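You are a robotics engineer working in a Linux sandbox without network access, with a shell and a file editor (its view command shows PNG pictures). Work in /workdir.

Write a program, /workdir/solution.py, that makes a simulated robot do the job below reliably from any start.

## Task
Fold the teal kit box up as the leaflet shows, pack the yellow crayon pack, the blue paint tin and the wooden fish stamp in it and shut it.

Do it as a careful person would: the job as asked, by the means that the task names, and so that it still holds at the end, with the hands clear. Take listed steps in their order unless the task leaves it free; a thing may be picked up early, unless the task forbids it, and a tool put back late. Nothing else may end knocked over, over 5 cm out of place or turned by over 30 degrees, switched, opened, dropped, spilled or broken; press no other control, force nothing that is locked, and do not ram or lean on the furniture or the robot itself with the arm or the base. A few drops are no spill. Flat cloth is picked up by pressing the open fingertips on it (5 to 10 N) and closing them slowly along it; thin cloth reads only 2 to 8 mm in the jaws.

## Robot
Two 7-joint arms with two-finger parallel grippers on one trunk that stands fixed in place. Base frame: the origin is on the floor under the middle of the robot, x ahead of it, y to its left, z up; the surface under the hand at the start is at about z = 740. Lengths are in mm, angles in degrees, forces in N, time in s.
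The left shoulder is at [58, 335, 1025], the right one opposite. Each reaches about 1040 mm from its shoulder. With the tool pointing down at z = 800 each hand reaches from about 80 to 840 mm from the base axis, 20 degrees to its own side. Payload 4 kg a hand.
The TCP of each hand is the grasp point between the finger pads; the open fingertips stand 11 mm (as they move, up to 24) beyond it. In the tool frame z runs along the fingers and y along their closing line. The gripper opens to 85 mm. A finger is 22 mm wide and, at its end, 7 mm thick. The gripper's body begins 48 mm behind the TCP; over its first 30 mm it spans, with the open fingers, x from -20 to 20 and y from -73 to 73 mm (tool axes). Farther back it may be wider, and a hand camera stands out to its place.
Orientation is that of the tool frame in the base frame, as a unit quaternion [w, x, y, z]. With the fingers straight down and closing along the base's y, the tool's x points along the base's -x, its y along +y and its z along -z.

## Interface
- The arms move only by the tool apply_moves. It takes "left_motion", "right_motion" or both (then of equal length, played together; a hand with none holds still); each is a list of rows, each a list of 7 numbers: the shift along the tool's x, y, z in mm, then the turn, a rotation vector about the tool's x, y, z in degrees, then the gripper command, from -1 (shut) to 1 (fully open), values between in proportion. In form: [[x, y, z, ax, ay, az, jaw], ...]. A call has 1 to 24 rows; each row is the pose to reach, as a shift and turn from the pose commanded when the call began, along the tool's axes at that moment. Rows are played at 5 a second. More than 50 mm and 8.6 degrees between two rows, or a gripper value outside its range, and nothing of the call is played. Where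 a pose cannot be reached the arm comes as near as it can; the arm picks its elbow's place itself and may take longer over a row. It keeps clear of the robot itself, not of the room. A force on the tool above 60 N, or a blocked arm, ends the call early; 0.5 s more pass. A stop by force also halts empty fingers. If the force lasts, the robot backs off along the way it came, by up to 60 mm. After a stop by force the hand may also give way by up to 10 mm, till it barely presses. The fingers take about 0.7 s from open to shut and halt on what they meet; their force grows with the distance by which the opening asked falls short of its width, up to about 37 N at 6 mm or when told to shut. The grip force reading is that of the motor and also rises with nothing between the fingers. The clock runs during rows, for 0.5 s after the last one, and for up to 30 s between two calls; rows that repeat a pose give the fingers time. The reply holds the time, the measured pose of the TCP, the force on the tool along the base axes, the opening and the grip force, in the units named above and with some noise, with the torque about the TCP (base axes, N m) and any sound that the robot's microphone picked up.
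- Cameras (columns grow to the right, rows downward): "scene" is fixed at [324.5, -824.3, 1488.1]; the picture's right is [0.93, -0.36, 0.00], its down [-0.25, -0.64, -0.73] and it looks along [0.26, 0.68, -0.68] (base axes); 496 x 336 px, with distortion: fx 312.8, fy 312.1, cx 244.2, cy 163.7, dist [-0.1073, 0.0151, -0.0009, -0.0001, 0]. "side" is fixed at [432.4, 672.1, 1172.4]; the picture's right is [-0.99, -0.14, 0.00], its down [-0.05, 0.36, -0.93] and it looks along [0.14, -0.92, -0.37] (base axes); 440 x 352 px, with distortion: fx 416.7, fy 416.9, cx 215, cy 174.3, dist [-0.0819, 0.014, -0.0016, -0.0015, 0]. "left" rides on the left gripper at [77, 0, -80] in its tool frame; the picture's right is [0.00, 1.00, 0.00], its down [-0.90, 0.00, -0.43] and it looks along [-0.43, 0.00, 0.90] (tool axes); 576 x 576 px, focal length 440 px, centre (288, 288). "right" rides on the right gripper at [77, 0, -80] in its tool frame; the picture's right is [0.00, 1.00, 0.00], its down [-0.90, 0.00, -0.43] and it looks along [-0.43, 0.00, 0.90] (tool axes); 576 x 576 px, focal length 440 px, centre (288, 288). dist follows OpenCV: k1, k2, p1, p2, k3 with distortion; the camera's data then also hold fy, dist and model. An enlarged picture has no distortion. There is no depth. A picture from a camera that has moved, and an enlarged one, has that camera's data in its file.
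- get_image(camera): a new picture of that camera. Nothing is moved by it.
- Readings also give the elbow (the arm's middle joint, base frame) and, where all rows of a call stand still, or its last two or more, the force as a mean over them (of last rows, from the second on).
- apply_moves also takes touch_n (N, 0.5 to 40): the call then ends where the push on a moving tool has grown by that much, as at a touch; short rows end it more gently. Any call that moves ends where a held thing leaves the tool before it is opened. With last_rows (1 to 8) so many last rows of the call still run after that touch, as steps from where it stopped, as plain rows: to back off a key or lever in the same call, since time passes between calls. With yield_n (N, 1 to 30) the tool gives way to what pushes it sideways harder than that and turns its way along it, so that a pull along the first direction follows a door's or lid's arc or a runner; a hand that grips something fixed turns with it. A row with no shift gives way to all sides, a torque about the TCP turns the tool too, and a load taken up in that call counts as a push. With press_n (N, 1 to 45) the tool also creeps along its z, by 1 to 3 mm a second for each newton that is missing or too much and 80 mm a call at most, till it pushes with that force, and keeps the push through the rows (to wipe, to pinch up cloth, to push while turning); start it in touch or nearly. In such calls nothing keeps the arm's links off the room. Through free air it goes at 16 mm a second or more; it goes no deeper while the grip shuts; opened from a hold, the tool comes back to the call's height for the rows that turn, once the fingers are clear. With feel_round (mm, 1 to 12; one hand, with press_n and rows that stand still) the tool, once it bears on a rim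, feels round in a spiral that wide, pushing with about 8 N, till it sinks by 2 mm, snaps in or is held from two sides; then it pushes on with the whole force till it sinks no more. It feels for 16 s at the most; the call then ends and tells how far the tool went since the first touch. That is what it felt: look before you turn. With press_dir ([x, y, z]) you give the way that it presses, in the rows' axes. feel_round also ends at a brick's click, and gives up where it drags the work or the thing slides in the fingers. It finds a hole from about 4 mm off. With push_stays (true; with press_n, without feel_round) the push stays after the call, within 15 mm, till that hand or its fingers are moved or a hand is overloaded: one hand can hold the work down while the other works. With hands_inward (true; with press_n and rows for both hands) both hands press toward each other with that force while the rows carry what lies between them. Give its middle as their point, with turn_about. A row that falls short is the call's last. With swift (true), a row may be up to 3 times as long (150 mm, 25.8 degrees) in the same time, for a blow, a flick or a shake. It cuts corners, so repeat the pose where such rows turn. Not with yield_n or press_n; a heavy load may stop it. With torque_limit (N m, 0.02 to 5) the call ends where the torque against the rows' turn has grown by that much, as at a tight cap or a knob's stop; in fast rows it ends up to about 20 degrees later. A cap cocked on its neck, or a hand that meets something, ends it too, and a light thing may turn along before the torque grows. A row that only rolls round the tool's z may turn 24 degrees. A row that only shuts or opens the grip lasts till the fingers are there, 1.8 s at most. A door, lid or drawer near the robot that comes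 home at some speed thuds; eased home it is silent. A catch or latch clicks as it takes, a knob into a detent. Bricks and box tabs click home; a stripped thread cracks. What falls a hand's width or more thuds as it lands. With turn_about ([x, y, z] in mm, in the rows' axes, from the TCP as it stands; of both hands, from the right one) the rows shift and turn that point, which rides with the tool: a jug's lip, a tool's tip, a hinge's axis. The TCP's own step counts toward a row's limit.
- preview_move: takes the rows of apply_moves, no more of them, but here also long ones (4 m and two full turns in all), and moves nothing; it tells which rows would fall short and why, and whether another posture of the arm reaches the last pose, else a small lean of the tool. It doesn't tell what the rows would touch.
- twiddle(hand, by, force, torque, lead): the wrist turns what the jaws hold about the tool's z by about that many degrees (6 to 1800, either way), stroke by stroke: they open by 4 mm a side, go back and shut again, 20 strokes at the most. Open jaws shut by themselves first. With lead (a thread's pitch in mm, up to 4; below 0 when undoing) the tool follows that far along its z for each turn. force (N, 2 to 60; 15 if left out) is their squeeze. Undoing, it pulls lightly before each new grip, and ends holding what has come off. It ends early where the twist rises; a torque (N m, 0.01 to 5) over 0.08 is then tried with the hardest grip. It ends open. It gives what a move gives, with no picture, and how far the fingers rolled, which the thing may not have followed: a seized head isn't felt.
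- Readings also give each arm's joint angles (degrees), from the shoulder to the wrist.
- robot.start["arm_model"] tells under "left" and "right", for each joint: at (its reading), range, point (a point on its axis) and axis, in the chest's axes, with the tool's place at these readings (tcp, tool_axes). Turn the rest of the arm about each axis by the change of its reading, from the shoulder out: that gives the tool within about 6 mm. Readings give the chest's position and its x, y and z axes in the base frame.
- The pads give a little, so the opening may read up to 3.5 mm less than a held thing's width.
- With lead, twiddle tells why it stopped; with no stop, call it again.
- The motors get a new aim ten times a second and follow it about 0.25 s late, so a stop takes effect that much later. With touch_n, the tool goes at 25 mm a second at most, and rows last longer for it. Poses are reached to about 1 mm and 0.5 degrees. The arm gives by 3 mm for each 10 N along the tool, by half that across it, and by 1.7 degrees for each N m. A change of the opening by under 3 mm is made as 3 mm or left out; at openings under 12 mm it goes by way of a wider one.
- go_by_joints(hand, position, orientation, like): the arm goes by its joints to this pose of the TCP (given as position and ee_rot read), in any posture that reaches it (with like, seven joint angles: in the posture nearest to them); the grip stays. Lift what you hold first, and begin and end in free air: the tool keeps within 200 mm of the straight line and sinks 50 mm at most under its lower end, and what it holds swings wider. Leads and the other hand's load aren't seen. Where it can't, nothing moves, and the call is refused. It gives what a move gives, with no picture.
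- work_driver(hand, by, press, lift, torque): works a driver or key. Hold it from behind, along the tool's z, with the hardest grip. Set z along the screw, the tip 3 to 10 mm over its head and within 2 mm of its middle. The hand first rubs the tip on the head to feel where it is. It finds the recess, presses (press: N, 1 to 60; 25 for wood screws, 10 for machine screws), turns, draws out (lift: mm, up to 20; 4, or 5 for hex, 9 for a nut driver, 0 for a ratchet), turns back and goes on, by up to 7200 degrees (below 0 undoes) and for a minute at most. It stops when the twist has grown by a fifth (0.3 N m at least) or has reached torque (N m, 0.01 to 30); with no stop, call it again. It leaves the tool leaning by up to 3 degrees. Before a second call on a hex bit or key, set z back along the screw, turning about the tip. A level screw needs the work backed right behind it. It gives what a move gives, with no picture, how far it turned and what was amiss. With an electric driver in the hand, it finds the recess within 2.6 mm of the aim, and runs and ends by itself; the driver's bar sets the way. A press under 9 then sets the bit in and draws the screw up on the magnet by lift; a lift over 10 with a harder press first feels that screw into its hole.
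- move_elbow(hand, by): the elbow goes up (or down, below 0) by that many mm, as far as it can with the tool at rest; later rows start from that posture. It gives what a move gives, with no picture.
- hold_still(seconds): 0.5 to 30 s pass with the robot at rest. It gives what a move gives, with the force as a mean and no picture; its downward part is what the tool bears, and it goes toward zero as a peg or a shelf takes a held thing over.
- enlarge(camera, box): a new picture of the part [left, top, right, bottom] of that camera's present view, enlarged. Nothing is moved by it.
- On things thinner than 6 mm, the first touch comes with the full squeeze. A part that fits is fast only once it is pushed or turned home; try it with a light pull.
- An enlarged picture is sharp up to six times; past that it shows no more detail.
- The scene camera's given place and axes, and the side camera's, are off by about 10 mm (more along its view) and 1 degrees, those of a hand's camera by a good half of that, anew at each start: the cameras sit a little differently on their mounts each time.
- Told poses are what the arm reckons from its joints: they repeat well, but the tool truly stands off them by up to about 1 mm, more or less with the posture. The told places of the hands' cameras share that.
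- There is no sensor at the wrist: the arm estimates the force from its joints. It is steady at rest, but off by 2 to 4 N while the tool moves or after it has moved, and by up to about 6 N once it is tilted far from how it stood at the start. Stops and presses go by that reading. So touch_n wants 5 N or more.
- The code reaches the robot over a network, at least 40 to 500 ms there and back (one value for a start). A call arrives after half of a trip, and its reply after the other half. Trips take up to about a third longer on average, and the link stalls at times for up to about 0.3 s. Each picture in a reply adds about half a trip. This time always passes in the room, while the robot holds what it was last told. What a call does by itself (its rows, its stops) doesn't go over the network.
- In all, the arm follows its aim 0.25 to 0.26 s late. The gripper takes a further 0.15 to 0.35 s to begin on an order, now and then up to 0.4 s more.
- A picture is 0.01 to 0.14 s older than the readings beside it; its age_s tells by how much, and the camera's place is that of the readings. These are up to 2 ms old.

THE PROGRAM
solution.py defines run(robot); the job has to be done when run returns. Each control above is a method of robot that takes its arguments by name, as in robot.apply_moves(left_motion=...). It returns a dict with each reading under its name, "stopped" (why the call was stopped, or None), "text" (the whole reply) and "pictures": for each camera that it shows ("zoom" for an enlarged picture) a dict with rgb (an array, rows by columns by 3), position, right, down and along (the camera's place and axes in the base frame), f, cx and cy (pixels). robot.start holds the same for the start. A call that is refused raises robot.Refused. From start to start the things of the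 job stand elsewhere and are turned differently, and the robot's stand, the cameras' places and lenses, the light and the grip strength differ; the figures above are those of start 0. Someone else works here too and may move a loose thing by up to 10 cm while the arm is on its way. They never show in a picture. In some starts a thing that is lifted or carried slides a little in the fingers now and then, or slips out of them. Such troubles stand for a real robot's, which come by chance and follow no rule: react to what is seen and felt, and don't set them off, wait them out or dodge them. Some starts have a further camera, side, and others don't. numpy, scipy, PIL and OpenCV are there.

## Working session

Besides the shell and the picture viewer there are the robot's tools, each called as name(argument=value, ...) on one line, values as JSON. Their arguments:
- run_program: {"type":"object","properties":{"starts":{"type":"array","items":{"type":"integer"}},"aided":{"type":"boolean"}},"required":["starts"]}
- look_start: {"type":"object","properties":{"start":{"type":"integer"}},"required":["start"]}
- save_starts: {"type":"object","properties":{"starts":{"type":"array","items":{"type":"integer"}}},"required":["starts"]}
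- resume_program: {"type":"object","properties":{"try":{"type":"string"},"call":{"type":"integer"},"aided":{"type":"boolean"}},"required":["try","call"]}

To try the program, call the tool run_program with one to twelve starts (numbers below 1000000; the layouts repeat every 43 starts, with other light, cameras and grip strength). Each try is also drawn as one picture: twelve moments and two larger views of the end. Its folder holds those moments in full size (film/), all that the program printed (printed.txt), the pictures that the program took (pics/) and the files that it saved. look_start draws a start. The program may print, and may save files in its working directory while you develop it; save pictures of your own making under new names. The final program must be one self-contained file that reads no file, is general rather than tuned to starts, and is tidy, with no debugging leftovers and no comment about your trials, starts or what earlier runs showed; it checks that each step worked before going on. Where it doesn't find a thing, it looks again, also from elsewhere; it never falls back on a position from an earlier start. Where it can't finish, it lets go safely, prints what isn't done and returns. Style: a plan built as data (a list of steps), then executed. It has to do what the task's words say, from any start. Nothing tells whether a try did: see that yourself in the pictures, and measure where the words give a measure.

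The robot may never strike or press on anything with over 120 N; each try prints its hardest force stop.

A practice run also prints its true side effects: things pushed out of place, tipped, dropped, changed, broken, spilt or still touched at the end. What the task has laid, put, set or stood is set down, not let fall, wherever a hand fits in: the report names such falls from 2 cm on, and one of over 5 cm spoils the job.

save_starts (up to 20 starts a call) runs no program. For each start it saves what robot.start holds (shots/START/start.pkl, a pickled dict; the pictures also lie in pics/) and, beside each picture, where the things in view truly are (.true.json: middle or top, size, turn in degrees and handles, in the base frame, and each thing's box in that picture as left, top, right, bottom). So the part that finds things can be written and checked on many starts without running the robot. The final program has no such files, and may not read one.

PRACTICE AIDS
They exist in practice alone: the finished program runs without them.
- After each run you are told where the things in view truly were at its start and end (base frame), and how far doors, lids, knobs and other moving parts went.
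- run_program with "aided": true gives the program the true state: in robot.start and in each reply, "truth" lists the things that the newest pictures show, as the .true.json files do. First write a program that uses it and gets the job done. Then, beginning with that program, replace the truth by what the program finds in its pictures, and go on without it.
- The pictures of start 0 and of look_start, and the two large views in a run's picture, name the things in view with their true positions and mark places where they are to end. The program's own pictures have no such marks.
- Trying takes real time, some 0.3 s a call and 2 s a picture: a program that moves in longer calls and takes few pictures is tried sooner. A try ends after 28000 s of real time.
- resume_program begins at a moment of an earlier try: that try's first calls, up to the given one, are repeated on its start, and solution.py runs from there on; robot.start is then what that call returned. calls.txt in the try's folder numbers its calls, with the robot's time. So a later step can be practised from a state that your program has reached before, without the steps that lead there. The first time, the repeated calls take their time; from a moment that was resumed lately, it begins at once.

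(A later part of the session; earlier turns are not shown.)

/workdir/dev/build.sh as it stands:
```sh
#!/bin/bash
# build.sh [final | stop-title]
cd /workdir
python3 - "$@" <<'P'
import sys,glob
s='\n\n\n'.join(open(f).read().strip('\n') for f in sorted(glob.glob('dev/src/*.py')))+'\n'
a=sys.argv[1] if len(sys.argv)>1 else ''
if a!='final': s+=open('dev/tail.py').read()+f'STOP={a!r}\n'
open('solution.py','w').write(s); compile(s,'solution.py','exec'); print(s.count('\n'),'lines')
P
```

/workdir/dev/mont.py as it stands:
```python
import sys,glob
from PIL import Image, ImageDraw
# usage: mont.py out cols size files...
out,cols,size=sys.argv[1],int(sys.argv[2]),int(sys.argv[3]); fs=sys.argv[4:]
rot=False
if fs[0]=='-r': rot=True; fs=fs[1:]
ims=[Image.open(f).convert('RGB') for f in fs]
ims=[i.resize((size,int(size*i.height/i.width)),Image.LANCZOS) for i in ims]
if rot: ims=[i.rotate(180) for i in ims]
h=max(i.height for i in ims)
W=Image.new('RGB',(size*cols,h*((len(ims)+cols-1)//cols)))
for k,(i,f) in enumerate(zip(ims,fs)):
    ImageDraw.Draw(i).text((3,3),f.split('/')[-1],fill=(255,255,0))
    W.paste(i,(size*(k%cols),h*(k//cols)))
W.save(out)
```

```bash
cd /workdir; sed -n 76,150p runs/072_start85/calls.txt | awk '{printf "%s:%s:%s ", $1,$2,substr($4,1,5)}'; echo; ls runs/072_start85/pics | grep png | head -40 | tr '\n' ' '; echo; grep -A32 "== fold the far" runs/073_start85/moves.txt | cut -c1-170; cat runs/073_start85/steps.txt | cut -c1-150
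```

```text
76:174.3:apply 77:176.4:apply 78:176.8:get_i 79:177.4:get_i 80:181.5:apply 81:183.7:apply 82:185.0:apply 83:187.3:apply 84:189.3:apply 85:190.6:apply 86:191.8:apply 87:192.2:get_i 88:195.5:apply 89:198.5:apply 90:200.2:apply 91:202.4:apply 92:203.9:apply 93:205.2:apply 94:207.1:apply 95:209.7:apply 96:212.1:apply 97:214.5:apply 98:217.8:apply 99:218.1:get_i 100:218.7:get_i 101:222.9:apply 102:225.9:apply 103:227.3:apply 104:230.4:apply 105:232.4:apply 106:233.7:apply 107:234.9:apply 108:235.3:get_i 109:238.6:apply 110:241.7:apply 111:243.3:apply 112:245.6:apply 113:247.0:apply 114:248.5:apply 115:252.7:apply 116:253.8:apply 117:256.9:apply 118:262.0:apply 119:266.3:hold_ 120:269.6:apply 121:272.2:apply 122:274.0:apply 123:276.4:apply 124:279.7:apply 125:280.0:get_i 126:280.6:get_i 127:285.0:apply 128:287.4:apply 129:288.7:apply 130:291.0:apply 131:293.1:apply 132:294.3:apply 133:295.6:apply 134:295.9:get_i 135:298.8:apply 136:302.4:apply 137:307.4:apply 138:311.8:hold_ 139:314.0:apply 140:316.6:apply 141:320.1:apply 142:325.1:apply 143:329.5:hold_ 144:331.7:apply 145:334.3:apply 146:336.9:apply 147:339.3:apply 148:342.6:apply 149:342.9:get_i 150:343.5:get_i 
000_left.png 000_right.png 000_scene.png 000_side.png 003_scene.png 004_left.png 005_right.png 009_right.png 010_left.png 014_right.png 015_left.png 025_right.png 048_right.png 049_left.png 059_right.png 081_right.png 082_left.png 089_left.png 100_right.png 101_left.png 111_right.png 125_right.png 126_left.png 135_right.png 155_right.png 156_left.png 166_right.png 183_right.png 184_left.png 192_left.png 209_right.png 210_left.png 220_left.png 235_left.png 244_left.png 259_right.png 260_left.png 262_left.png 272_right.png 273_left.png 
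== fold the far side up #1
[55] 122 fold:797>hold:586>stand:611>approach:498  r:[ -60.1 -295.5  209.6] F[-0.8 -0.9  0.5] g85  box[-0.4  0.2] -0.4
[56] 125 fold:797>hold:586>stand:611>approach:498  l:[-14.6  25.1 119.8] F[ 1.6  0.1 -1. ] g0  box[-0.4  0.2] -0.4
[57] 127 fold:797>hold:587>descend:576  l:[-14.9  23.1  50.5] F[ 1.4 -0.2  0.1] g0  box[-0.4  0.2] -0.4
[58] 129 fold:797>hold:587>descend:579  l:[-15.2  23.7  13.9] F[ 1.4  0.2 -0.2] g0  box[-0.4  0.2] -0.4
[59] 131 fold:797>hold:589  l:[-14.8  23.    3.7] F[-3.1  6.2 26.1] g0  box[ 0.6 -0.8] -0.4
[60] 133 fold:797>hold:591>bear:516  l:[-14.7  22.9   3.8] F[ 0.7  0.4 27.4] g0  box[ 0.6 -0.8] -0.4
[61] 133 fold:797>hold:592>view:614 pic right
   fit 1 share 0.83 [ 489.5 -131.3    0.4] err[-0.5  0.7] 0.4 nS=90 nFE=-35 nBE=-35
[62] 136 fold:799>bend:782>pry:762>butt:738>descend:576  r:[162.2  -0.   63.1] F[ 0.7 -0.9  2.4] g0  box[ 0.6 -0.8] -0.4
[63] 140 fold:799>bend:782>pry:762>butt:738>descend:579  r:[161.6  -0.4   7.1] F[-0.1  0.1  1.6] g0  box[ 0.6 -0.8] -0.4
[64] 141 fold:799>bend:782>pry:762>butt:739  r:[162.3   0.1  -0. ] F[-1.2 -2.1  6.1] g0  box[ 0.6 -0.8] -0.4
[65] 143 fold:799>bend:782>pry:762>butt:742  r:[153.7  -1.4   0.3] F[13.3  0.8  0.4] g0  box[-1.4 -0.8] -0.4
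[66] 145 fold:799>bend:782>pry:766  r:[151.9  -2.8   2.8] F[14.3 -0.5 -1.5] g0 fS=3 box[-3.4 -1.8] -1.4
[67] 146 fold:799>bend:782>pry:766  r:[150.2  -3.7   3.8] F[15.9 -1.7 -2. ] g0  box[-4.4 -1.7] -1.4
[68] 150 fold:799>bend:782>pry:772  r:[137.9   0.   52.2] F[-0.2 -1.1  0.2] g0 fS=21 box[ 0.3 -1.7] -1.4
[69] 152 fold:799>bend:784>descend:576  r:[161.6  -0.3  65.6] F[ 0.5 -0.8  1. ] g0  box[ 0.3 -1.7] -1.4
[70] 155 fold:799>bend:784>descend:579  r:[161.6  -0.1   7.1] F[ 0.4 -2.   1.2] g0  box[ 1.3 -1.7] -1.4
[71] 160 fold:799>bend:785  r:[70.1  0.8 26.2] F[ 6.4 -2.2 18.4] g0 fFE=-19 fS=144 fBE=-19 box[ 1.3 -1.7] -1.4
[72] 164 fold:799>bend:787>wait:524  l:[-13.2  22.    3.9] F[-3.2  1.8 28.6] g0 r:[65.9  0.9 19.7] F[ 3.8 -1.3  9. ] g0 fFE=-60 fS=155 fBE=-60 box[ 1.3 -1.7] -1.4
[73] 168 fold:799>bend:789  r:[129.3  -0.1  85. ] F[-0.  -0.8  0.8] g0 fFE=-28 fS=88 fBE=-28 box[ 1.3 -1.7] -1.4
[74] 170 stand_up:813>look:620>clear:605>approach:498  l:[-13.4  32.9 150.5] F[ 2.7 -1.2  0.1] g0  box[ 1.3 -1.7] -1.4
[75] 172 stand_up:813>look:620>clear:605>approach:498  r:[129.5   0.6 146.2] F[-0.8 -2.1  1.6] g0  box[ 1.3 -1.7] -1.4
[76] 174 stand_up:813>look:622>stand:611>approach:498  l:[-57.9 296.1 209.1] F[1.3 0.3 0.2] g85  box[ 1.3 -1.7] -1.4
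[77] 178 stand_up:813>look:622>stand:611>approach:498  r:[  0.7  52.7 248.9] F[-1.  -1.3 -0.6] g85  box[ 1.3 -1.7] -1.4
[78] 178 stand_up:813>look:623>view:614 pic right
[79] 178 stand_up:813>look:623>view:614 pic left
   fit 2 share 0.77 [ 484.4 -132.8   -0.8] err[-0.6  0.2] 0.2 nS=90 nFE=-35 nBE=-35 fS=88 fFE=-35 fBE=-35
[13] t=21 find the blank x1 ok | share 0.95 [ 536.  -143.7    6.6] err[0.1 0.3] -0.4 est:  |  box[-0.1 -0.3] 0.4
[38] t=84 fold the near side up x1 ok | share 0.73 [ 541.2 -143.1    7.3] err[ 0.1 -0.1] 0.3 est: nS=91 | nS=91 nFE=-37 nBE=-37 box[-0.1  0.1] -0.3
[54] t=117 slide the blank within reach x1 ok | share 0.86 [ 489.4 -131.2    0.4] err[ 0.4 -0.2] 0.4 est: nS=90 | nS=89 nFE=-37 nBE=-37 box[-0.4  0.2]
[79] t=178 fold the far side up x1 ok | share 0.77 [ 484.4 -132.8   -0.8] err[-0.6  0.2] 0.2 est: nS=90 fS=88 | nS=89 nFE=-37 nBE=-37 fFE=-28 fS=88 fB
```

```bash
cd /workdir; cat > solution.py <<'E'
def run(robot):
    print(robot.start["text"][:1500])
    robot.get_image(camera="scene"); robot.get_image(camera="left"); robot.get_image(camera="right")
    try: robot.get_image(camera="side")
    except Exception: pass
E
```

```text
(no output)
```

resume_program(try="072_start85", call=93)

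```text
start 85: the program ran to its end; ended at 208 s after 4 calls; force stops 1, the hardest at 60 N; side effects: kitbox is still touched; picture: runs/074_start85/film.png
truly, at the start (base frame, mm): teal kit box middle [536.0, -144.0, 741.0], turned -173.0 degrees; yellow crayon pack middle [666.0, 189.0, 757.0], turned -87.0 degrees; teal kit box inside top [536.0, -146.0, 743.0], turned -173.0 degrees; blue paint tin middle [581.0, 184.0, 757.0], turned -87.0 degrees; wooden fish stamp middle [498.0, 180.0, 758.0], turned -87.0 degrees; goods board middle [581.0, 184.0, 744.0], turned -87.0 degrees; teal kit box inner wall middle [515.0, 37.0, 741.0], turned to -0.0 degrees (shut 90.0, open 0.0); teal kit box right side middle [418.0, -158.0, 741.0], turned to 0.0 degrees (shut 90.0, open 0.0); teal kit box wall top middle [518.0, 8.0, 741.0], turned to -0.0 degrees (shut 90.0, open 0.0); teal kit box right front ear middle [405.0, -36.0, 741.0], turned to -0.0 degrees (shut 90.0, open 0.0); teal kit box right back ear middle [433.0, -279.0, 741.0], turned to 0.0 degrees (shut 90.0, open 0.0); teal kit box front wall middle [522.0, -22.0, 741.0], turned to -0.0 degrees (shut 90.0, open 0.0); teal kit box back wall middle [550.0, -267.0, 741.0], turned to -0.0 degrees (shut 90.0, open 0.0); teal kit box left front ear middle [639.0, -9.0, 741.0], turned to -0.0 degrees (shut 90.0, open 0.0); teal kit box left side middle [653.0, -131.0, 741.0], turned to 0.0 degrees (shut 90.0, open 0.0); teal kit box left back ear middle [667.0, -252.0, 741.0], turned to 0.0 degrees (shut 90.0, open 0.0)
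truly, at the end (base frame, mm): teal kit box middle [483.0, -134.0, 741.0], turned 179.0 degrees; yellow crayon pack middle [666.0, 189.0, 757.0], turned -87.0 degrees; teal kit box inside top [483.0, -136.0, 743.0], turned 179.0 degrees; blue paint tin middle [581.0, 184.0, 757.0], turned -87.0 degrees; wooden fish stamp middle [498.0, 180.0, 758.0], turned -87.0 degrees; teal kit box left side middle [602.0, -137.0, 742.0], turned to 1.2 degrees (shut 90.0, open 0.0); teal kit box right side middle [392.0, -132.0, 768.0], turned to 89.8 degrees (shut 90.0, open 0.0); teal kit box front wall middle [486.0, -11.0, 742.0], turned to 0.2 degrees (shut 90.0, open 0.0); teal kit box wall top middle [487.0, 19.0, 742.0], turned to -0.0 degrees (shut 90.0, open 0.0); teal kit box right front ear middle [377.0, -15.0, 768.0], turned to -36.3 degrees (shut 90.0, open 0.0); teal kit box left front ear middle [604.0, -14.0, 742.0], turned to 0.3 degrees (shut 90.0, open 0.0); teal kit box left back ear middle [599.0, -259.0, 742.0], turned to 0.1 degrees (shut 90.0, open 0.0); teal kit box inner wall middle [487.0, 48.0, 742.0], turned to -0.0 degrees (shut 90.0, open 0.0); teal kit box back wall middle [481.0, -258.0, 741.0], turned to 0.0 degrees (shut 90.0, open 0.0); teal kit box right back ear middle [372.0, -249.0, 768.0], turned to -36.2 degrees (shut 90.0, open 0.0); teal kit box left lid wing middle [586.0, -381.0, 742.0], turned to 0.0 degrees (shut 90.0, open 0.0)
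truly, parts that move: teal kit box inner wall turns from 90 (shut) to 0 (open) degrees: -0 at the start, -0 to -0 on the way, -0 at the end; teal kit box right side turns from 90 (shut) to 0 (open) degrees: 0 at the start, 0 to 158.1 on the way, 89.8 at the end; teal kit box wall top turns from 90 (shut) to 0 (open) degrees: -0 at the start, -0 to -0 on the way, -0 at the end; teal kit box right front ear turns from 90 (shut) to 0 (open) degrees: -0 at the start, -69.2 to 0.1 on the way, -36.3 at the end; teal kit box right back ear turns from 90 (shut) to 0 (open) degrees: 0 at the start, -69.1 to 0.2 on the way, -36.2 at the end; teal kit box front wall turns from 90 (shut) to 0 (open) degrees: -0 at the start, -0 to 0.4 on the way, 0.2 at the end; teal kit box back wall turns from 90 (shut) to 0 (open) degrees: -0 at the start, -0 to 0.1 on the way, 0 at the end; teal kit box left front ear turns from 90 (shut) to 0 (open) degrees: -0 at the start, -0 to 0.3 on the way, 0.3 at the end
t: 205.2
left_position: [471.3, -97.1, 766.8]
left_ee_rot: [0.004, 0.005, 0.954, -0.299]
left_force: [1.5, -1.4, 6.4]
left_wrist_torque: [0.41, 0.29, -0.29]
left_finger_gap: 9.2
left_finger_force: 0.1
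left_joint angles: [3.8, 61.8, -46.5, 98.7, 35.5, 14.7, 123.0]
left_elbow: [428.0, 313.1, 1227.2]
right_position: [639.9, -133.8, 767.6]
right_ee_rot: [0.017, 0.002, 1.0, 0.004]
right_force: [0.2, -0.8, 0.0]
right_wrist_torque: [-0.01, 0.09, -0.03]
right_finger_gap: 0.0
right_finger_force: 25.9
right_joint angles: [-3.4, 66.8, -51.8, 69.2, 53.0, 65.4, 129.7]
right_elbow: [443.9, -361.0, 1195.0]
right joints allow a turn about the tool's z of: [360.0, -50.0]
chest position: [-0.2, -0.2, 1024.8]
chest axes: [[1.0, 0.0, 0.0001], [0.0, 1.0, 0.0], [-0.0001, 0.0, 1.0]]
stops so far: 1, the hardest at 60 N
stopped in row 2 (left hand): the force on the tool passed its limit at 60 N (the readings are from after the stop); the commanded pose is now the measured one
```

```bash
cd /workdir; ls runs/074_start85/pics | tail -8; python3 dev/mont.py dev/m.png 4 450 $(ls runs/074_start85/pics/*.png | tail -4)
```

```text
121_scene.json
121_scene.png
122_left.json
122_left.png
123_right.json
123_right.png
124_side.json
124_side.png
```

View /workdir/dev/m.png

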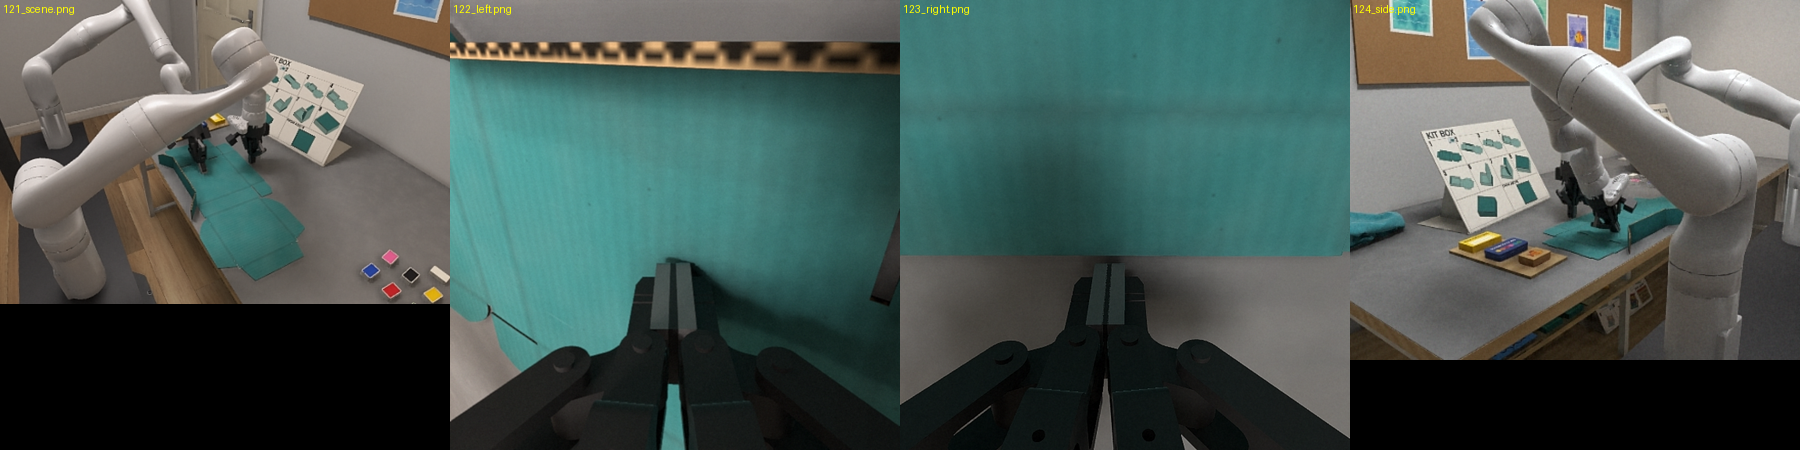

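resume_program(try="072_start85", call=92)

```text
start 85: the program ran to its end; ended at 206 s after 4 calls; force stops 0; side effects: kitbox is still touched; kitbox left side is still touched; picture: runs/075_start85/film.png
truly, at the start (base frame, mm): teal kit box middle [536.0, -144.0, 741.0], turned -173.0 degrees; yellow crayon pack middle [666.0, 189.0, 757.0], turned -87.0 degrees; teal kit box inside top [536.0, -146.0, 743.0], turned -173.0 degrees; blue paint tin middle [581.0, 184.0, 757.0], turned -87.0 degrees; wooden fish stamp middle [498.0, 180.0, 758.0], turned -87.0 degrees; goods board middle [581.0, 184.0, 744.0], turned -87.0 degrees; teal kit box inner wall middle [515.0, 37.0, 741.0], turned to -0.0 degrees (shut 90.0, open 0.0); teal kit box right side middle [418.0, -158.0, 741.0], turned to 0.0 degrees (shut 90.0, open 0.0); teal kit box wall top middle [518.0, 8.0, 741.0], turned to -0.0 degrees (shut 90.0, open 0.0); teal kit box right front ear middle [405.0, -36.0, 741.0], turned to -0.0 degrees (shut 90.0, open 0.0); teal kit box right back ear middle [433.0, -279.0, 741.0], turned to 0.0 degrees (shut 90.0, open 0.0); teal kit box front wall middle [522.0, -22.0, 741.0], turned to -0.0 degrees (shut 90.0, open 0.0); teal kit box back wall middle [550.0, -267.0, 741.0], turned to -0.0 degrees (shut 90.0, open 0.0); teal kit box left front ear middle [639.0, -9.0, 741.0], turned to -0.0 degrees (shut 90.0, open 0.0); teal kit box left side middle [653.0, -131.0, 741.0], turned to 0.0 degrees (shut 90.0, open 0.0); teal kit box left back ear middle [667.0, -252.0, 741.0], turned to 0.0 degrees (shut 90.0, open 0.0)
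truly, at the end (base frame, mm): teal kit box middle [487.0, -133.0, 741.0], turned 179.0 degrees; yellow crayon pack middle [666.0, 189.0, 757.0], turned -87.0 degrees; teal kit box inside top [487.0, -135.0, 743.0], turned 179.0 degrees; blue paint tin middle [581.0, 184.0, 757.0], turned -87.0 degrees; wooden fish stamp middle [498.0, 180.0, 758.0], turned -87.0 degrees; teal kit box left side middle [605.0, -135.0, 743.0], turned to 3.6 degrees (shut 90.0, open 0.0); teal kit box right side middle [395.0, -132.0, 768.0], turned to 89.8 degrees (shut 90.0, open 0.0); teal kit box front wall middle [488.0, -10.0, 742.0], turned to 0.3 degrees (shut 90.0, open 0.0); teal kit box wall top middle [488.0, 20.0, 742.0], turned to -0.0 degrees (shut 90.0, open 0.0); teal kit box right front ear middle [379.0, -15.0, 768.0], turned to -36.3 degrees (shut 90.0, open 0.0); teal kit box left front ear middle [606.0, -12.0, 743.0], turned to 0.3 degrees (shut 90.0, open 0.0); teal kit box left back ear middle [603.0, -257.0, 743.0], turned to 0.1 degrees (shut 90.0, open 0.0); teal kit box inner wall middle [489.0, 49.0, 742.0], turned to -0.0 degrees (shut 90.0, open 0.0); teal kit box back wall middle [485.0, -256.0, 741.0], turned to 0.1 degrees (shut 90.0, open 0.0); teal kit box right back ear middle [376.0, -249.0, 768.0], turned to -36.2 degrees (shut 90.0, open 0.0); teal kit box left lid wing middle [592.0, -379.0, 742.0], turned to 0.0 degrees (shut 90.0, open 0.0)
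truly, parts that move: teal kit box inner wall turns from 90 (shut) to 0 (open) degrees: -0 at the start, -0 to -0 on the way, -0 at the end; teal kit box right side turns from 90 (shut) to 0 (open) degrees: 0 at the start, 0 to 158.1 on the way, 89.8 at the end; teal kit box wall top turns from 90 (shut) to 0 (open) degrees: -0 at the start, -0 to -0 on the way, -0 at the end; teal kit box right front ear turns from 90 (shut) to 0 (open) degrees: -0 at the start, -69.2 to 0.1 on the way, -36.3 at the end; teal kit box right back ear turns from 90 (shut) to 0 (open) degrees: 0 at the start, -69.1 to 0.2 on the way, -36.2 at the end; teal kit box front wall turns from 90 (shut) to 0 (open) degrees: -0 at the start, -0 to 0.4 on the way, 0.3 at the end; teal kit box back wall turns from 90 (shut) to 0 (open) degrees: -0 at the start, -0 to 0.1 on the way, 0.1 at the end; teal kit box left front ear turns from 90 (shut) to 0 (open) degrees: -0 at the start, -0 to 0.3 on the way, 0.3 at the end
t: 203.9
left_position: [472.6, -95.4, 763.5]
left_ee_rot: [0.006, 0.003, 0.955, -0.295]
left_force: [-1.7, 0.9, 30.4]
left_wrist_torque: [0.16, 0.4, -0.35]
left_finger_gap: 0.0
left_finger_force: 34.5
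left_joint angles: [4.2, 61.7, -45.7, 98.6, 35.4, 14.5, 122.8]
left_elbow: [428.0, 310.1, 1228.2]
right_position: [641.3, -133.2, 767.3]
right_ee_rot: [0.014, 0.002, 1.0, 0.004]
right_force: [14.5, -1.3, 0.0]
right_wrist_torque: [0.15, -0.39, 0.08]
right_finger_gap: 0.0
right_finger_force: 34.2
right_joint angles: [-3.2, 67.2, -51.9, 68.2, 52.9, 66.1, 130.2]
right_elbow: [444.9, -359.0, 1192.0]
right joints allow a turn about the tool's z of: [360.0, -50.0]
chest position: [-0.3, -0.1, 1024.8]
chest axes: [[1.0, 0.0, 0.0002], [0.0, 1.0, -0.0001], [-0.0002, 0.0001, 1.0]]
```

```bash
cd /workdir; dev/build.sh final; md5sum solution.py dev/solution_072.py; ls runs | sed 's/.*_start//' | sort -n | uniq | awk '{printf "%s(%d) ", $1, $1%43}'; echo; ls runs | grep -E '^0(5[0-9]|6[0-9]|7[0-9])' | tr '\n' ' '
```

```text
1236 lines
f314f12ff6c1f1a6ced4d6e90e8e11d8  solution.py
f314f12ff6c1f1a6ced4d6e90e8e11d8  dev/solution_072.py
0(0) 1(1) 2(2) 3(3) 4(4) 5(5) 6(6) 7(7) 8(8) 9(9) 10(10) 11(11) 12(12) 13(13) 14(14) 15(15) 16(16) 17(17) 18(18) 20(20) 21(21) 22(22) 26(26) 30(30) 33(33) 36(36) 37(37) 38(38) 40(40) 62(19) 63(20) 66(23) 67(24) 68(25) 70(27) 71(28) 72(29) 74(31) 75(32) 76(33) 77(34) 78(35) 82(39) 84(41) 85(42) 86(0) 100(14) 101(15) 102(16) 103(17) 104(18) 105(19) 106(20) 107(21) 108(22) 109(23) 
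050_start0 050_start13 050_start33 050_start36 050_start37 050_start6 051_start33 052_start13 053_start10 053_start2 053_start3 053_start4 053_start5 053_start7 053_start8 053_start9 054_start7 055_start7 056_start33 057_start2 058_start17 058_start21 058_start26 058_start30 058_start38 058_start4 058_start40 058_start5 059_start1 059_start11 059_start12 059_start14 059_start15 059_start16 059_start18 059_start4 060_start12 061_start100 061_start101 061_start102 061_start103 061_start104 061_start105 061_start106 061_start107 061_start108 061_start109 062_start12 063_start12 064_start12 065_start12 066_start12 067_start12 068_start101 068_start104 068_start105 068_start62 068_start63 068_start66 068_start67 068_start68 069_start12 070_start12 071_start14 072_start70 072_start71 072_start72 072_start74 072_start75 072_start76 072_start77 072_start78 072_start82 072_start84 072_start85 072_start86 073_start85 074_start85 075_start85 
```

run_program(starts=[4302,4303,4305,4306,4307,4308,4309,4310,4313,4336,4337,4338])

```text
start 4302: the program ran to its end; ended at 905 s after 354 calls; force stops 0; side effects: none; picture: runs/076_start4302/film.png
truly, at the start (base frame, mm): teal kit box middle [601.0, -99.0, 741.0], turned 176.0 degrees; yellow crayon pack middle [696.0, 242.0, 757.0], turned -88.0 degrees; teal kit box inside top [601.0, -101.0, 743.0], turned 176.0 degrees; blue paint tin middle [611.0, 240.0, 757.0], turned -88.0 degrees; wooden fish stamp middle [528.0, 237.0, 758.0], turned -88.0 degrees; teal kit box right side middle [483.0, -90.0, 741.0], turned to 0.0 degrees (shut 90.0, open 0.0); teal kit box right back ear middle [474.0, -213.0, 741.0], turned to 0.0 degrees (shut 90.0, open 0.0); teal kit box right front ear middle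 [492.0, 32.0, 741.0], turned to -0.0 degrees (shut 90.0, open 0.0); teal kit box back wall middle [592.0, -222.0, 741.0], turned to -0.0 degrees (shut 90.0, open 0.0); goods board middle [611.0, 240.0, 744.0], turned -88.0 degrees; teal kit box front wall middle [610.0, 24.0, 741.0], turned to -0.0 degrees (shut 90.0, open 0.0); teal kit box right lid wing middle [475.0, -335.0, 741.0], turned to 0.0 degrees (shut 90.0, open 0.0); teal kit box wall top middle [612.0, 53.0, 741.0], turned to -0.0 degrees (shut 90.0, open 0.0); teal kit box inner wall middle [615.0, 83.0, 741.0], turned to -0.0 degrees (shut 90.0, open 0.0); teal kit box lid middle [583.0, -340.0, 741.0], turned to 0.0 degrees (shut 90.0, open 0.0); teal kit box left side middle [719.0, -108.0, 741.0], turned to 0.0 degrees (shut 90.0, open 0.0)
truly, at the end (base frame, mm): teal kit box middle [523.0, -108.0, 741.0], turned 179.0 degrees; yellow crayon pack middle [497.0, -84.0, 752.0], turned 179.0 degrees; teal kit box inside top [523.0, -110.0, 743.0], turned 179.0 degrees; blue paint tin middle [525.0, -160.0, 752.0], turned 179.0 degrees; wooden fish stamp middle [582.0, -87.0, 753.0], turned -91.0 degrees; teal kit box wall top middle [525.0, -15.0, 795.0], turned to 81.3 degrees (shut 90.0, open 0.0); teal kit box lid middle [523.0, -115.0, 794.0], turned to 92.7 degrees (shut 90.0, open 0.0); teal kit box lid flap middle [524.0, -23.0, 771.0], turned to 87.1 degrees (shut 90.0, open 0.0); teal kit box inner wall middle [524.0, -18.0, 769.0], turned to 97.8 degrees (shut 90.0, open 0.0); teal kit box front wall middle [525.0, -11.0, 768.0], turned to 89.5 degrees (shut 90.0, open 0.0); teal kit box right front ear middle [462.0, -14.0, 768.0], turned to 89.6 degrees (shut 90.0, open 0.0); teal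 kit box left front ear middle [587.0, -16.0, 768.0], turned to 89.6 degrees (shut 90.0, open 0.0); teal kit box right lid wing middle [436.0, -110.0, 773.0], turned to 89.8 degrees (shut 90.0, open 0.0); teal kit box left lid wing middle [609.0, -113.0, 773.0], turned to 92.3 degrees (shut 90.0, open 0.0); teal kit box right side middle [431.0, -107.0, 768.0], turned to 89.8 degrees (shut 90.0, open 0.0); teal kit box left side middle [615.0, -110.0, 768.0], turned to 89.5 degrees (shut 90.0, open 0.0)
truly, parts that move: teal kit box right side turns from 90 (shut) to 0 (open) degrees: 0 at the start, 0 to 157.8 on the way, 89.8 at the end; teal kit box right back ear turns from 90 (shut) to 0 (open) degrees: 0 at the start, -67.7 to 160.2 on the way, 92.3 at the end; teal kit box right front ear turns from 90 (shut) to 0 (open) degrees: -0 at the start, -67.8 to 159.6 on the way, 89.6 at the end; teal kit box back wall turns from 90 (shut) to 0 (open) degrees: -0 at the start, -0.1 to 90.5 on the way, 88 at the end; teal kit box front wall turns from 90 (shut) to 0 (open) degrees: -0 at the start, -0 to 90.5 on the way, 89.5 at the end; teal kit box right lid wing turns from 90 (shut) to 0 (open) degrees: 0 at the start, -0.1 to 162.5 on the way, 89.8 at the end; teal kit box wall top turns from 90 (shut) to 0 (open) degrees: -0 at the start, -0 to 97.7 on the way, 81.3 at the end; teal kit box inner wall turns from 90 (shut) to 0 (open) degrees: -0 at the start, -0 to 108.7 on the way, 97.8 at the end
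The box is folded, packed and shut.

start 4303: the program ran to its end; ended at 928 s after 358 calls; force stops 0; side effects: none; picture: runs/076_start4303/film.png
truly, at the start (base frame, mm): teal kit box middle [655.0, -176.0, 741.0], turned -173.0 degrees; yellow crayon pack middle [643.0, 190.0, 757.0], turned -81.0 degrees; teal kit box inside top [655.0, -178.0, 743.0], turned -173.0 degrees; blue paint tin middle [559.0, 177.0, 757.0], turned -81.0 degrees; wooden fish stamp middle [477.0, 164.0, 758.0], turned -81.0 degrees; goods board middle [559.0, 177.0, 744.0], turned -81.0 degrees; teal kit box right side middle [537.0, -190.0, 741.0], turned to 0.0 degrees (shut 90.0, open 0.0); teal kit box right front ear middle [523.0, -69.0, 741.0], turned to -0.0 degrees (shut 90.0, open 0.0); teal kit box right back ear middle [552.0, -312.0, 741.0], turned to 0.0 degrees (shut 90.0, open 0.0); teal kit box inner wall middle [633.0, 5.0, 741.0], turned to -0.0 degrees (shut 90.0, open 0.0); teal kit box front wall middle [640.0, -54.0, 741.0], turned to -0.0 degrees (shut 90.0, open 0.0); teal kit box wall top middle [637.0, -24.0, 741.0], turned to -0.0 degrees (shut 90.0, open 0.0); teal kit box back wall middle [669.0, -299.0, 741.0], turned to -0.0 degrees (shut 90.0, open 0.0)
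truly, at the end (base frame, mm): teal kit box middle [527.0, -95.0, 741.0], turned -179.0 degrees; yellow crayon pack middle [499.0, -72.0, 752.0], turned -179.0 degrees; teal kit box inside top [527.0, -96.0, 743.0], turned -179.0 degrees; blue paint tin middle [529.0, -146.0, 752.0], turned -180.0 degrees; wooden fish stamp middle [580.0, -72.0, 753.0], turned -89.0 degrees; teal kit box wall top middle [524.0, -1.0, 795.0], turned to 80.0 degrees (shut 90.0, open 0.0); teal kit box lid middle [527.0, -102.0, 794.0], turned to 92.4 degrees (shut 90.0, open 0.0); teal kit box lid flap middle [525.0, -9.0, 772.0], turned to 87.4 degrees (shut 90.0, open 0.0); teal kit box inner wall middle [525.0, -5.0, 770.0], turned to 99.1 degrees (shut 90.0, open 0.0); goods board middle [559.0, 177.0, 744.0], turned -81.0 degrees; teal kit box front wall middle [524.0, 2.0, 768.0], turned to 89.6 degrees (shut 90.0, open 0.0); teal kit box left front ear middle [587.0, 0.0, 768.0], turned to 89.6 degrees (shut 90.0, open 0.0); teal kit box right front ear middle [462.0, -3.0, 768.0], turned to 89.6 degrees (shut 90.0, open 0.0); teal kit box left lid wing middle [613.0, -96.0, 773.0], turned to 92.2 degrees (shut 90.0, open 0.0); teal kit box right lid wing middle [439.0, -100.0, 773.0], turned to 89.5 degrees (shut 90.0, open 0.0); teal kit box left side middle [618.0, -93.0, 768.0], turned to 89.5 degrees (shut 90.0, open 0.0)
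truly, parts that move: teal kit box right side turns from 90 (shut) to 0 (open) degrees: 0 at the start, 0 to 158 on the way, 90.3 at the end; teal kit box right front ear turns from 90 (shut) to 0 (open) degrees: -0 at the start, -68.7 to 160.1 on the way, 89.6 at the end; teal kit box right back ear turns from 90 (shut) to 0 (open) degrees: 0 at the start, -68.7 to 161.6 on the way, 92.8 at the end; teal kit box inner wall turns from 90 (shut) to 0 (open) degrees: -0 at the start, -0 to 100.9 on the way, 99.1 at the end; teal kit box front wall turns from 90 (shut) to 0 (open) degrees: -0 at the start, -0 to 90.6 on the way, 89.6 at the end; teal kit box wall top turns from 90 (shut) to 0 (open) degrees: -0 at the start, -0 to 97.8 on the way, 80 at the end; teal kit box back wall turns from 90 (shut) to 0 (open) degrees: -0 at the start, -0.1 to 90.5 on the way, 89.5 at the end; teal kit box right lid wing turns from 90 (shut) to 0 (open) degrees: 0 at the start, 0 to 160.7 on the way, 89.5 at the end
The box is folded, packed and shut.

start 4305: the program ran to its end; ended at 912 s after 352 calls; force stops 0; side effects: none; picture: runs/076_start4305/film.png
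truly, at the start (base frame, mm): teal kit box middle [561.0, -47.0, 741.0], turned 172.0 degrees; yellow crayon pack middle [605.0, 264.0, 757.0], turned -86.0 degrees; teal kit box inside top [561.0, -49.0, 743.0], turned 172.0 degrees; blue paint tin middle [520.0, 258.0, 757.0], turned -86.0 degrees; wooden fish stamp middle [437.0, 252.0, 758.0], turned -86.0 degrees; goods board middle [520.0, 258.0, 744.0], turned -86.0 degrees; teal kit box right back ear middle [427.0, -152.0, 741.0], turned to 0.0 degrees (shut 90.0, open 0.0); teal kit box right side middle [444.0, -31.0, 741.0], turned to 0.0 degrees (shut 90.0, open 0.0); teal kit box back wall middle [544.0, -169.0, 741.0], turned to -0.0 degrees (shut 90.0, open 0.0); teal kit box inner wall middle [586.0, 134.0, 741.0], turned to -0.0 degrees (shut 90.0, open 0.0); teal kit box right lid wing middle [421.0, -275.0, 741.0], turned to 0.0 degrees (shut 90.0, open 0.0); teal kit box lid middle [528.0, -286.0, 741.0], turned to 0.0 degrees (shut 90.0, open 0.0); teal kit box right front ear middle [461.0, 90.0, 741.0], turned to -0.0 degrees (shut 90.0, open 0.0); teal kit box wall top middle [582.0, 104.0, 741.0], turned to -0.0 degrees (shut 90.0, open 0.0); teal kit box left back ear middle [661.0, -185.0, 741.0], turned to 0.0 degrees (shut 90.0, open 0.0); teal kit box front wall middle [578.0, 75.0, 741.0], turned to -0.0 degrees (shut 90.0, open 0.0)
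truly, at the end (base frame, mm): teal kit box middle [489.0, -107.0, 741.0], turned 179.0 degrees; yellow crayon pack middle [460.0, -81.0, 752.0], turned 178.0 degrees; teal kit box inside top [489.0, -109.0, 743.0], turned 179.0 degrees; blue paint tin middle [485.0, -157.0, 752.0], turned 178.0 degrees; wooden fish stamp middle [541.0, -85.0, 753.0], turned -92.0 degrees; teal kit box wall top middle [492.0, -14.0, 795.0], turned to 81.4 degrees (shut 90.0, open 0.0); teal kit box lid middle [489.0, -114.0, 794.0], turned to 92.6 degrees (shut 90.0, open 0.0); teal kit box lid flap middle [492.0, -22.0, 771.0], turned to 87.3 degrees (shut 90.0, open 0.0); teal kit box inner wall middle [492.0, -18.0, 769.0], turned to 97.7 degrees (shut 90.0, open 0.0); teal kit box front wall middle [492.0, -11.0, 768.0], turned to 89.5 degrees (shut 90.0, open 0.0); teal kit box right front ear middle [430.0, -12.0, 768.0], turned to 89.6 degrees (shut 90.0, open 0.0); teal kit box left front ear middle [554.0, -16.0, 768.0], turned to 89.6 degrees (shut 90.0, open 0.0); goods board middle [520.0, 259.0, 744.0], turned -86.0 degrees; teal kit box right lid wing middle [402.0, -109.0, 773.0], turned to 89.0 degrees (shut 90.0, open 0.0); teal kit box left lid wing middle [575.0, -113.0, 773.0], turned to 93.3 degrees (shut 90.0, open 0.0); teal kit box right side middle [398.0, -105.0, 768.0], turned to 89.9 degrees (shut 90.0, open 0.0)
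truly, parts that move: teal kit box right back ear turns from 90 (shut) to 0 (open) degrees: 0 at the start, -68.1 to 162.6 on the way, 93.8 at the end; teal kit box right side turns from 90 (shut) to 0 (open) degrees: 0 at the start, 0 to 157.8 on the way, 89.9 at the end; teal kit box back wall turns from 90 (shut) to 0 (open) degrees: -0 at the start, -0.1 to 90.5 on the way, 87.6 at the end; teal kit box inner wall turns from 90 (shut) to 0 (open) degrees: -0 at the start, -0 to 104.8 on the way, 97.7 at the end; teal kit box right lid wing turns from 90 (shut) to 0 (open) degrees: 0 at the start, 0 to 161.5 on the way, 89 at the end; teal kit box lid turns from 90 (shut) to 0 (open) degrees: 0 at the start, -4.6 to 92.6 on the way, 92.6 at the end; teal kit box right front ear turns from 90 (shut) to 0 (open) degrees: -0 at the start, -68.1 to 160.7 on the way, 89.6 at the end; teal kit box wall top turns from 90 (shut) to 0 (open) degrees: -0 at the start, -0 to 97.8 on the way, 81.4 at the end
The box is folded, packed and shut.

start 4306: the program ran to its end; ended at 1106 s after 448 calls; force stops 0; side effects: kit crayons was dropped, not set down; yellow crayon pack was let fall 5 cm into its place; picture: runs/076_start4306/film.png
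truly, at the start (base frame, mm): teal kit box middle [652.0, -202.0, 741.0], turned 162.0 degrees; yellow crayon pack middle [690.0, 144.0, 757.0], turned -74.0 degrees; teal kit box inside top [651.0, -204.0, 743.0], turned 162.0 degrees; blue paint tin middle [608.0, 120.0, 757.0], turned -74.0 degrees; wooden fish stamp middle [529.0, 96.0, 758.0], turned -74.0 degrees; teal kit box right back ear middle [502.0, -283.0, 741.0], turned to 0.0 degrees (shut 90.0, open 0.0); teal kit box right side middle [539.0, -166.0, 741.0], turned to 0.0 degrees (shut 90.0, open 0.0); teal kit box back wall middle [614.0, -320.0, 741.0], turned to -0.0 degrees (shut 90.0, open 0.0); teal kit box right lid wing middle [474.0, -403.0, 741.0], turned to 0.0 degrees (shut 90.0, open 0.0); teal kit box lid middle [578.0, -432.0, 741.0], turned to 0.0 degrees (shut 90.0, open 0.0); teal kit box right front ear middle [577.0, -50.0, 741.0], turned to -0.0 degrees (shut 90.0, open 0.0); goods board middle [608.0, 120.0, 744.0], turned -74.0 degrees; teal kit box front wall middle [689.0, -85.0, 741.0], turned to -0.0 degrees (shut 90.0, open 0.0); teal kit box left back ear middle [727.0, -355.0, 741.0], turned to 0.0 degrees (shut 90.0, open 0.0); teal kit box left side middle [764.0, -238.0, 741.0], turned to 0.0 degrees (shut 90.0, open 0.0); teal kit box wall top middle [699.0, -56.0, 741.0], turned to -0.0 degrees (shut 90.0, open 0.0)
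truly, at the end (base frame, mm): teal kit box middle [576.0, -110.0, 741.0], turned -179.0 degrees; yellow crayon pack middle [544.0, -85.0, 752.0], turned -180.0 degrees; teal kit box inside top [576.0, -112.0, 743.0], turned -179.0 degrees; blue paint tin middle [575.0, -160.0, 752.0], turned -180.0 degrees; wooden fish stamp middle [626.0, -85.0, 753.0], turned -90.0 degrees; teal kit box wall top middle [574.0, -17.0, 795.0], turned to 80.8 degrees (shut 90.0, open 0.0); teal kit box lid middle [576.0, -117.0, 793.0], turned to 93.0 degrees (shut 90.0, open 0.0); teal kit box lid flap middle [575.0, -25.0, 769.0], turned to 86.9 degrees (shut 90.0, open 0.0); teal kit box inner wall middle [574.0, -21.0, 769.0], turned to 98.3 degrees (shut 90.0, open 0.0); teal kit box front wall middle [574.0, -14.0, 768.0], turned to 89.5 degrees (shut 90.0, open 0.0); teal kit box left front ear middle [637.0, -16.0, 768.0], turned to 89.6 degrees (shut 90.0, open 0.0); teal kit box right front ear middle [512.0, -18.0, 768.0], turned to 89.6 degrees (shut 90.0, open 0.0); goods board middle [608.0, 119.0, 744.0], turned -73.0 degrees; teal kit box left lid wing middle [662.0, -112.0, 772.0], turned to 92.7 degrees (shut 90.0, open 0.0); teal kit box right lid wing middle [489.0, -116.0, 772.0], turned to 89.7 degrees (shut 90.0, open 0.0); teal kit box left side middle [668.0, -109.0, 768.0], turned to 89.5 degrees (shut 90.0, open 0.0)
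truly, parts that move: teal kit box right back ear turns from 90 (shut) to 0 (open) degrees: 0 at the start, -68.5 to 165.2 on the way, 94.9 at the end; teal kit box right side turns from 90 (shut) to 0 (open) degrees: 0 at the start, 0 to 158 on the way, 90 at the end; teal kit box back wall turns from 90 (shut) to 0 (open) degrees: -0 at the start, -0.1 to 90.5 on the way, 87.7 at the end; teal kit box right lid wing turns from 90 (shut) to 0 (open) degrees: 0 at the start, -0.1 to 162.5 on the way, 89.7 at the end; teal kit box lid turns from 90 (shut) to 0 (open) degrees: 0 at the start, -9 to 93 on the way, 93 at the end; teal kit box right front ear turns from 90 (shut) to 0 (open) degrees: -0 at the start, -68.5 to 160.9 on the way, 89.6 at the end; teal kit box front wall turns from 90 (shut) to 0 (open) degrees: -0 at the start, -0 to 90.6 on the way, 89.5 at the end; teal kit box left back ear turns from 90 (shut) to 0 (open) degrees: 0 at the start, -50.7 to 157.1 on the way, 89.9 at the end
pack the crayon pack: the move was stopped: stopped in row 15 (left hand): the held thing left the tool; the commanded pose is now the measured one
pack the paint tin: the move was stopped: stopped in row 5 (left hand): the held thing left the tool; the commanded pose is now the measured one
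The box is folded, packed and shut.

start 4307: the program ran to its end; ended at 880 s after 371 calls; force stops 0; side effects: none; picture: runs/076_start4307/film.png
truly, at the start (base frame, mm): teal kit box middle [625.0, -146.0, 741.0], turned 177.0 degrees; yellow crayon pack middle [706.0, 160.0, 757.0], turned -91.0 degrees; teal kit box inside top [625.0, -148.0, 743.0], turned 177.0 degrees; blue paint tin middle [621.0, 161.0, 757.0], turned -91.0 degrees; wooden fish stamp middle [538.0, 163.0, 758.0], turned -91.0 degrees; teal kit box right side middle [507.0, -141.0, 741.0], turned to 0.0 degrees (shut 90.0, open 0.0); teal kit box right back ear middle [502.0, -263.0, 741.0], turned to 0.0 degrees (shut 90.0, open 0.0); teal kit box right front ear middle [513.0, -18.0, 741.0], turned to -0.0 degrees (shut 90.0, open 0.0); teal kit box back wall middle [620.0, -270.0, 741.0], turned to -0.0 degrees (shut 90.0, open 0.0); goods board middle [621.0, 161.0, 744.0], turned -91.0 degrees; teal kit box front wall middle [631.0, -23.0, 741.0], turned to -0.0 degrees (shut 90.0, open 0.0); teal kit box wall top middle [633.0, 6.0, 741.0], turned to -0.0 degrees (shut 90.0, open 0.0); teal kit box inner wall middle [634.0, 36.0, 741.0], turned to -0.0 degrees (shut 90.0, open 0.0); teal kit box left side middle [743.0, -152.0, 741.0], turned to 0.0 degrees (shut 90.0, open 0.0); teal kit box right lid wing middle [506.0, -386.0, 741.0], turned to 0.0 degrees (shut 90.0, open 0.0); teal kit box left back ear middle [737.0, -274.0, 741.0], turned to 0.0 degrees (shut 90.0, open 0.0)
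truly, at the end (base frame, mm): teal kit box middle [572.0, -94.0, 741.0], turned 180.0 degrees; yellow crayon pack middle [545.0, -71.0, 752.0], turned 179.0 degrees; teal kit box inside top [572.0, -96.0, 743.0], turned 180.0 degrees; blue paint tin middle [575.0, -147.0, 752.0], turned 179.0 degrees; wooden fish stamp middle [628.0, -72.0, 753.0], turned -89.0 degrees; teal kit box wall top middle [572.0, -1.0, 795.0], turned to 81.2 degrees (shut 90.0, open 0.0); teal kit box lid middle [572.0, -101.0, 794.0], turned to 92.7 degrees (shut 90.0, open 0.0); teal kit box lid flap middle [572.0, -9.0, 771.0], turned to 87.1 degrees (shut 90.0, open 0.0); teal kit box inner wall middle [572.0, -4.0, 769.0], turned to 98.0 degrees (shut 90.0, open 0.0); teal kit box front wall middle [572.0, 3.0, 768.0], turned to 89.5 degrees (shut 90.0, open 0.0); teal kit box right front ear middle [510.0, -1.0, 768.0], turned to 89.6 degrees (shut 90.0, open 0.0); teal kit box left front ear middle [635.0, -1.0, 768.0], turned to 89.6 degrees (shut 90.0, open 0.0); goods board middle [621.0, 161.0, 744.0], turned -91.0 degrees; teal kit box left lid wing middle [659.0, -98.0, 773.0], turned to 90.5 degrees (shut 90.0, open 0.0); teal kit box right lid wing middle [485.0, -98.0, 773.0], turned to 89.6 degrees (shut 90.0, open 0.0); teal kit box right side middle [480.0, -94.0, 768.0], turned to 89.5 degrees (shut 90.0, open 0.0)
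truly, parts that move: teal kit box right side turns from 90 (shut) to 0 (open) degrees: 0 at the start, 0 to 157.3 on the way, 89.5 at the end; teal kit box right back ear turns from 90 (shut) to 0 (open) degrees: 0 at the start, -66 to 157.5 on the way, 90.3 at the end; teal kit box right front ear turns from 90 (shut) to 0 (open) degrees: -0 at the start, -66.1 to 161.9 on the way, 89.6 at the end; teal kit box back wall turns from 90 (shut) to 0 (open) degrees: -0 at the start, -0.1 to 90.5 on the way, 87.4 at the end; teal kit box front wall turns from 90 (shut) to 0 (open) degrees: -0 at the start, -0 to 90.6 on the way, 89.5 at the end; teal kit box wall top turns from 90 (shut) to 0 (open) degrees: -0 at the start, -0 to 97.9 on the way, 81.2 at the end; teal kit box inner wall turns from 90 (shut) to 0 (open) degrees: -0 at the start, -0 to 106.1 on the way, 98 at the end; teal kit box left side turns from 90 (shut) to 0 (open) degrees: 0 at the start, 0 to 149.5 on the way, 89.6 at the end
The box is folded, packed and shut.

start 4308: the program ran to its end; ended at 984 s after 371 calls; force stops 0; side effects: none; picture: runs/076_start4308/film.png
truly, at the start (base frame, mm): teal kit box middle [614.0, -76.0, 741.0], turned 172.0 degrees; yellow crayon pack middle [653.0, 292.0, 757.0], turned -66.0 degrees; teal kit box inside top [613.0, -77.0, 743.0], turned 172.0 degrees; blue paint tin middle [575.0, 258.0, 757.0], turned -66.0 degrees; wooden fish stamp middle [500.0, 224.0, 758.0], turned -66.0 degrees; teal kit box right side middle [496.0, -60.0, 741.0], turned to 0.0 degrees (shut 90.0, open 0.0); teal kit box right back ear middle [480.0, -182.0, 741.0], turned to 0.0 degrees (shut 90.0, open 0.0); goods board middle [575.0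, 258.0, 744.0], turned -66.0 degrees; teal kit box right front ear middle [513.0, 61.0, 741.0], turned to -0.0 degrees (shut 90.0, open 0.0); teal kit box back wall middle [597.0, -198.0, 741.0], turned to -0.0 degrees (shut 90.0, open 0.0); teal kit box right lid wing middle [474.0, -304.0, 741.0], turned to 0.0 degrees (shut 90.0, open 0.0); teal kit box front wall middle [630.0, 47.0, 741.0], turned to -0.0 degrees (shut 90.0, open 0.0); teal kit box wall top middle [634.0, 76.0, 741.0], turned to -0.0 degrees (shut 90.0, open 0.0); teal kit box lid middle [582.0, -315.0, 741.0], turned to 0.0 degrees (shut 90.0, open 0.0); teal kit box inner wall middle [638.0, 105.0, 741.0], turned to -0.0 degrees (shut 90.0, open 0.0); teal kit box left side middle [731.0, -91.0, 741.0], turned to 0.0 degrees (shut 90.0, open 0.0)
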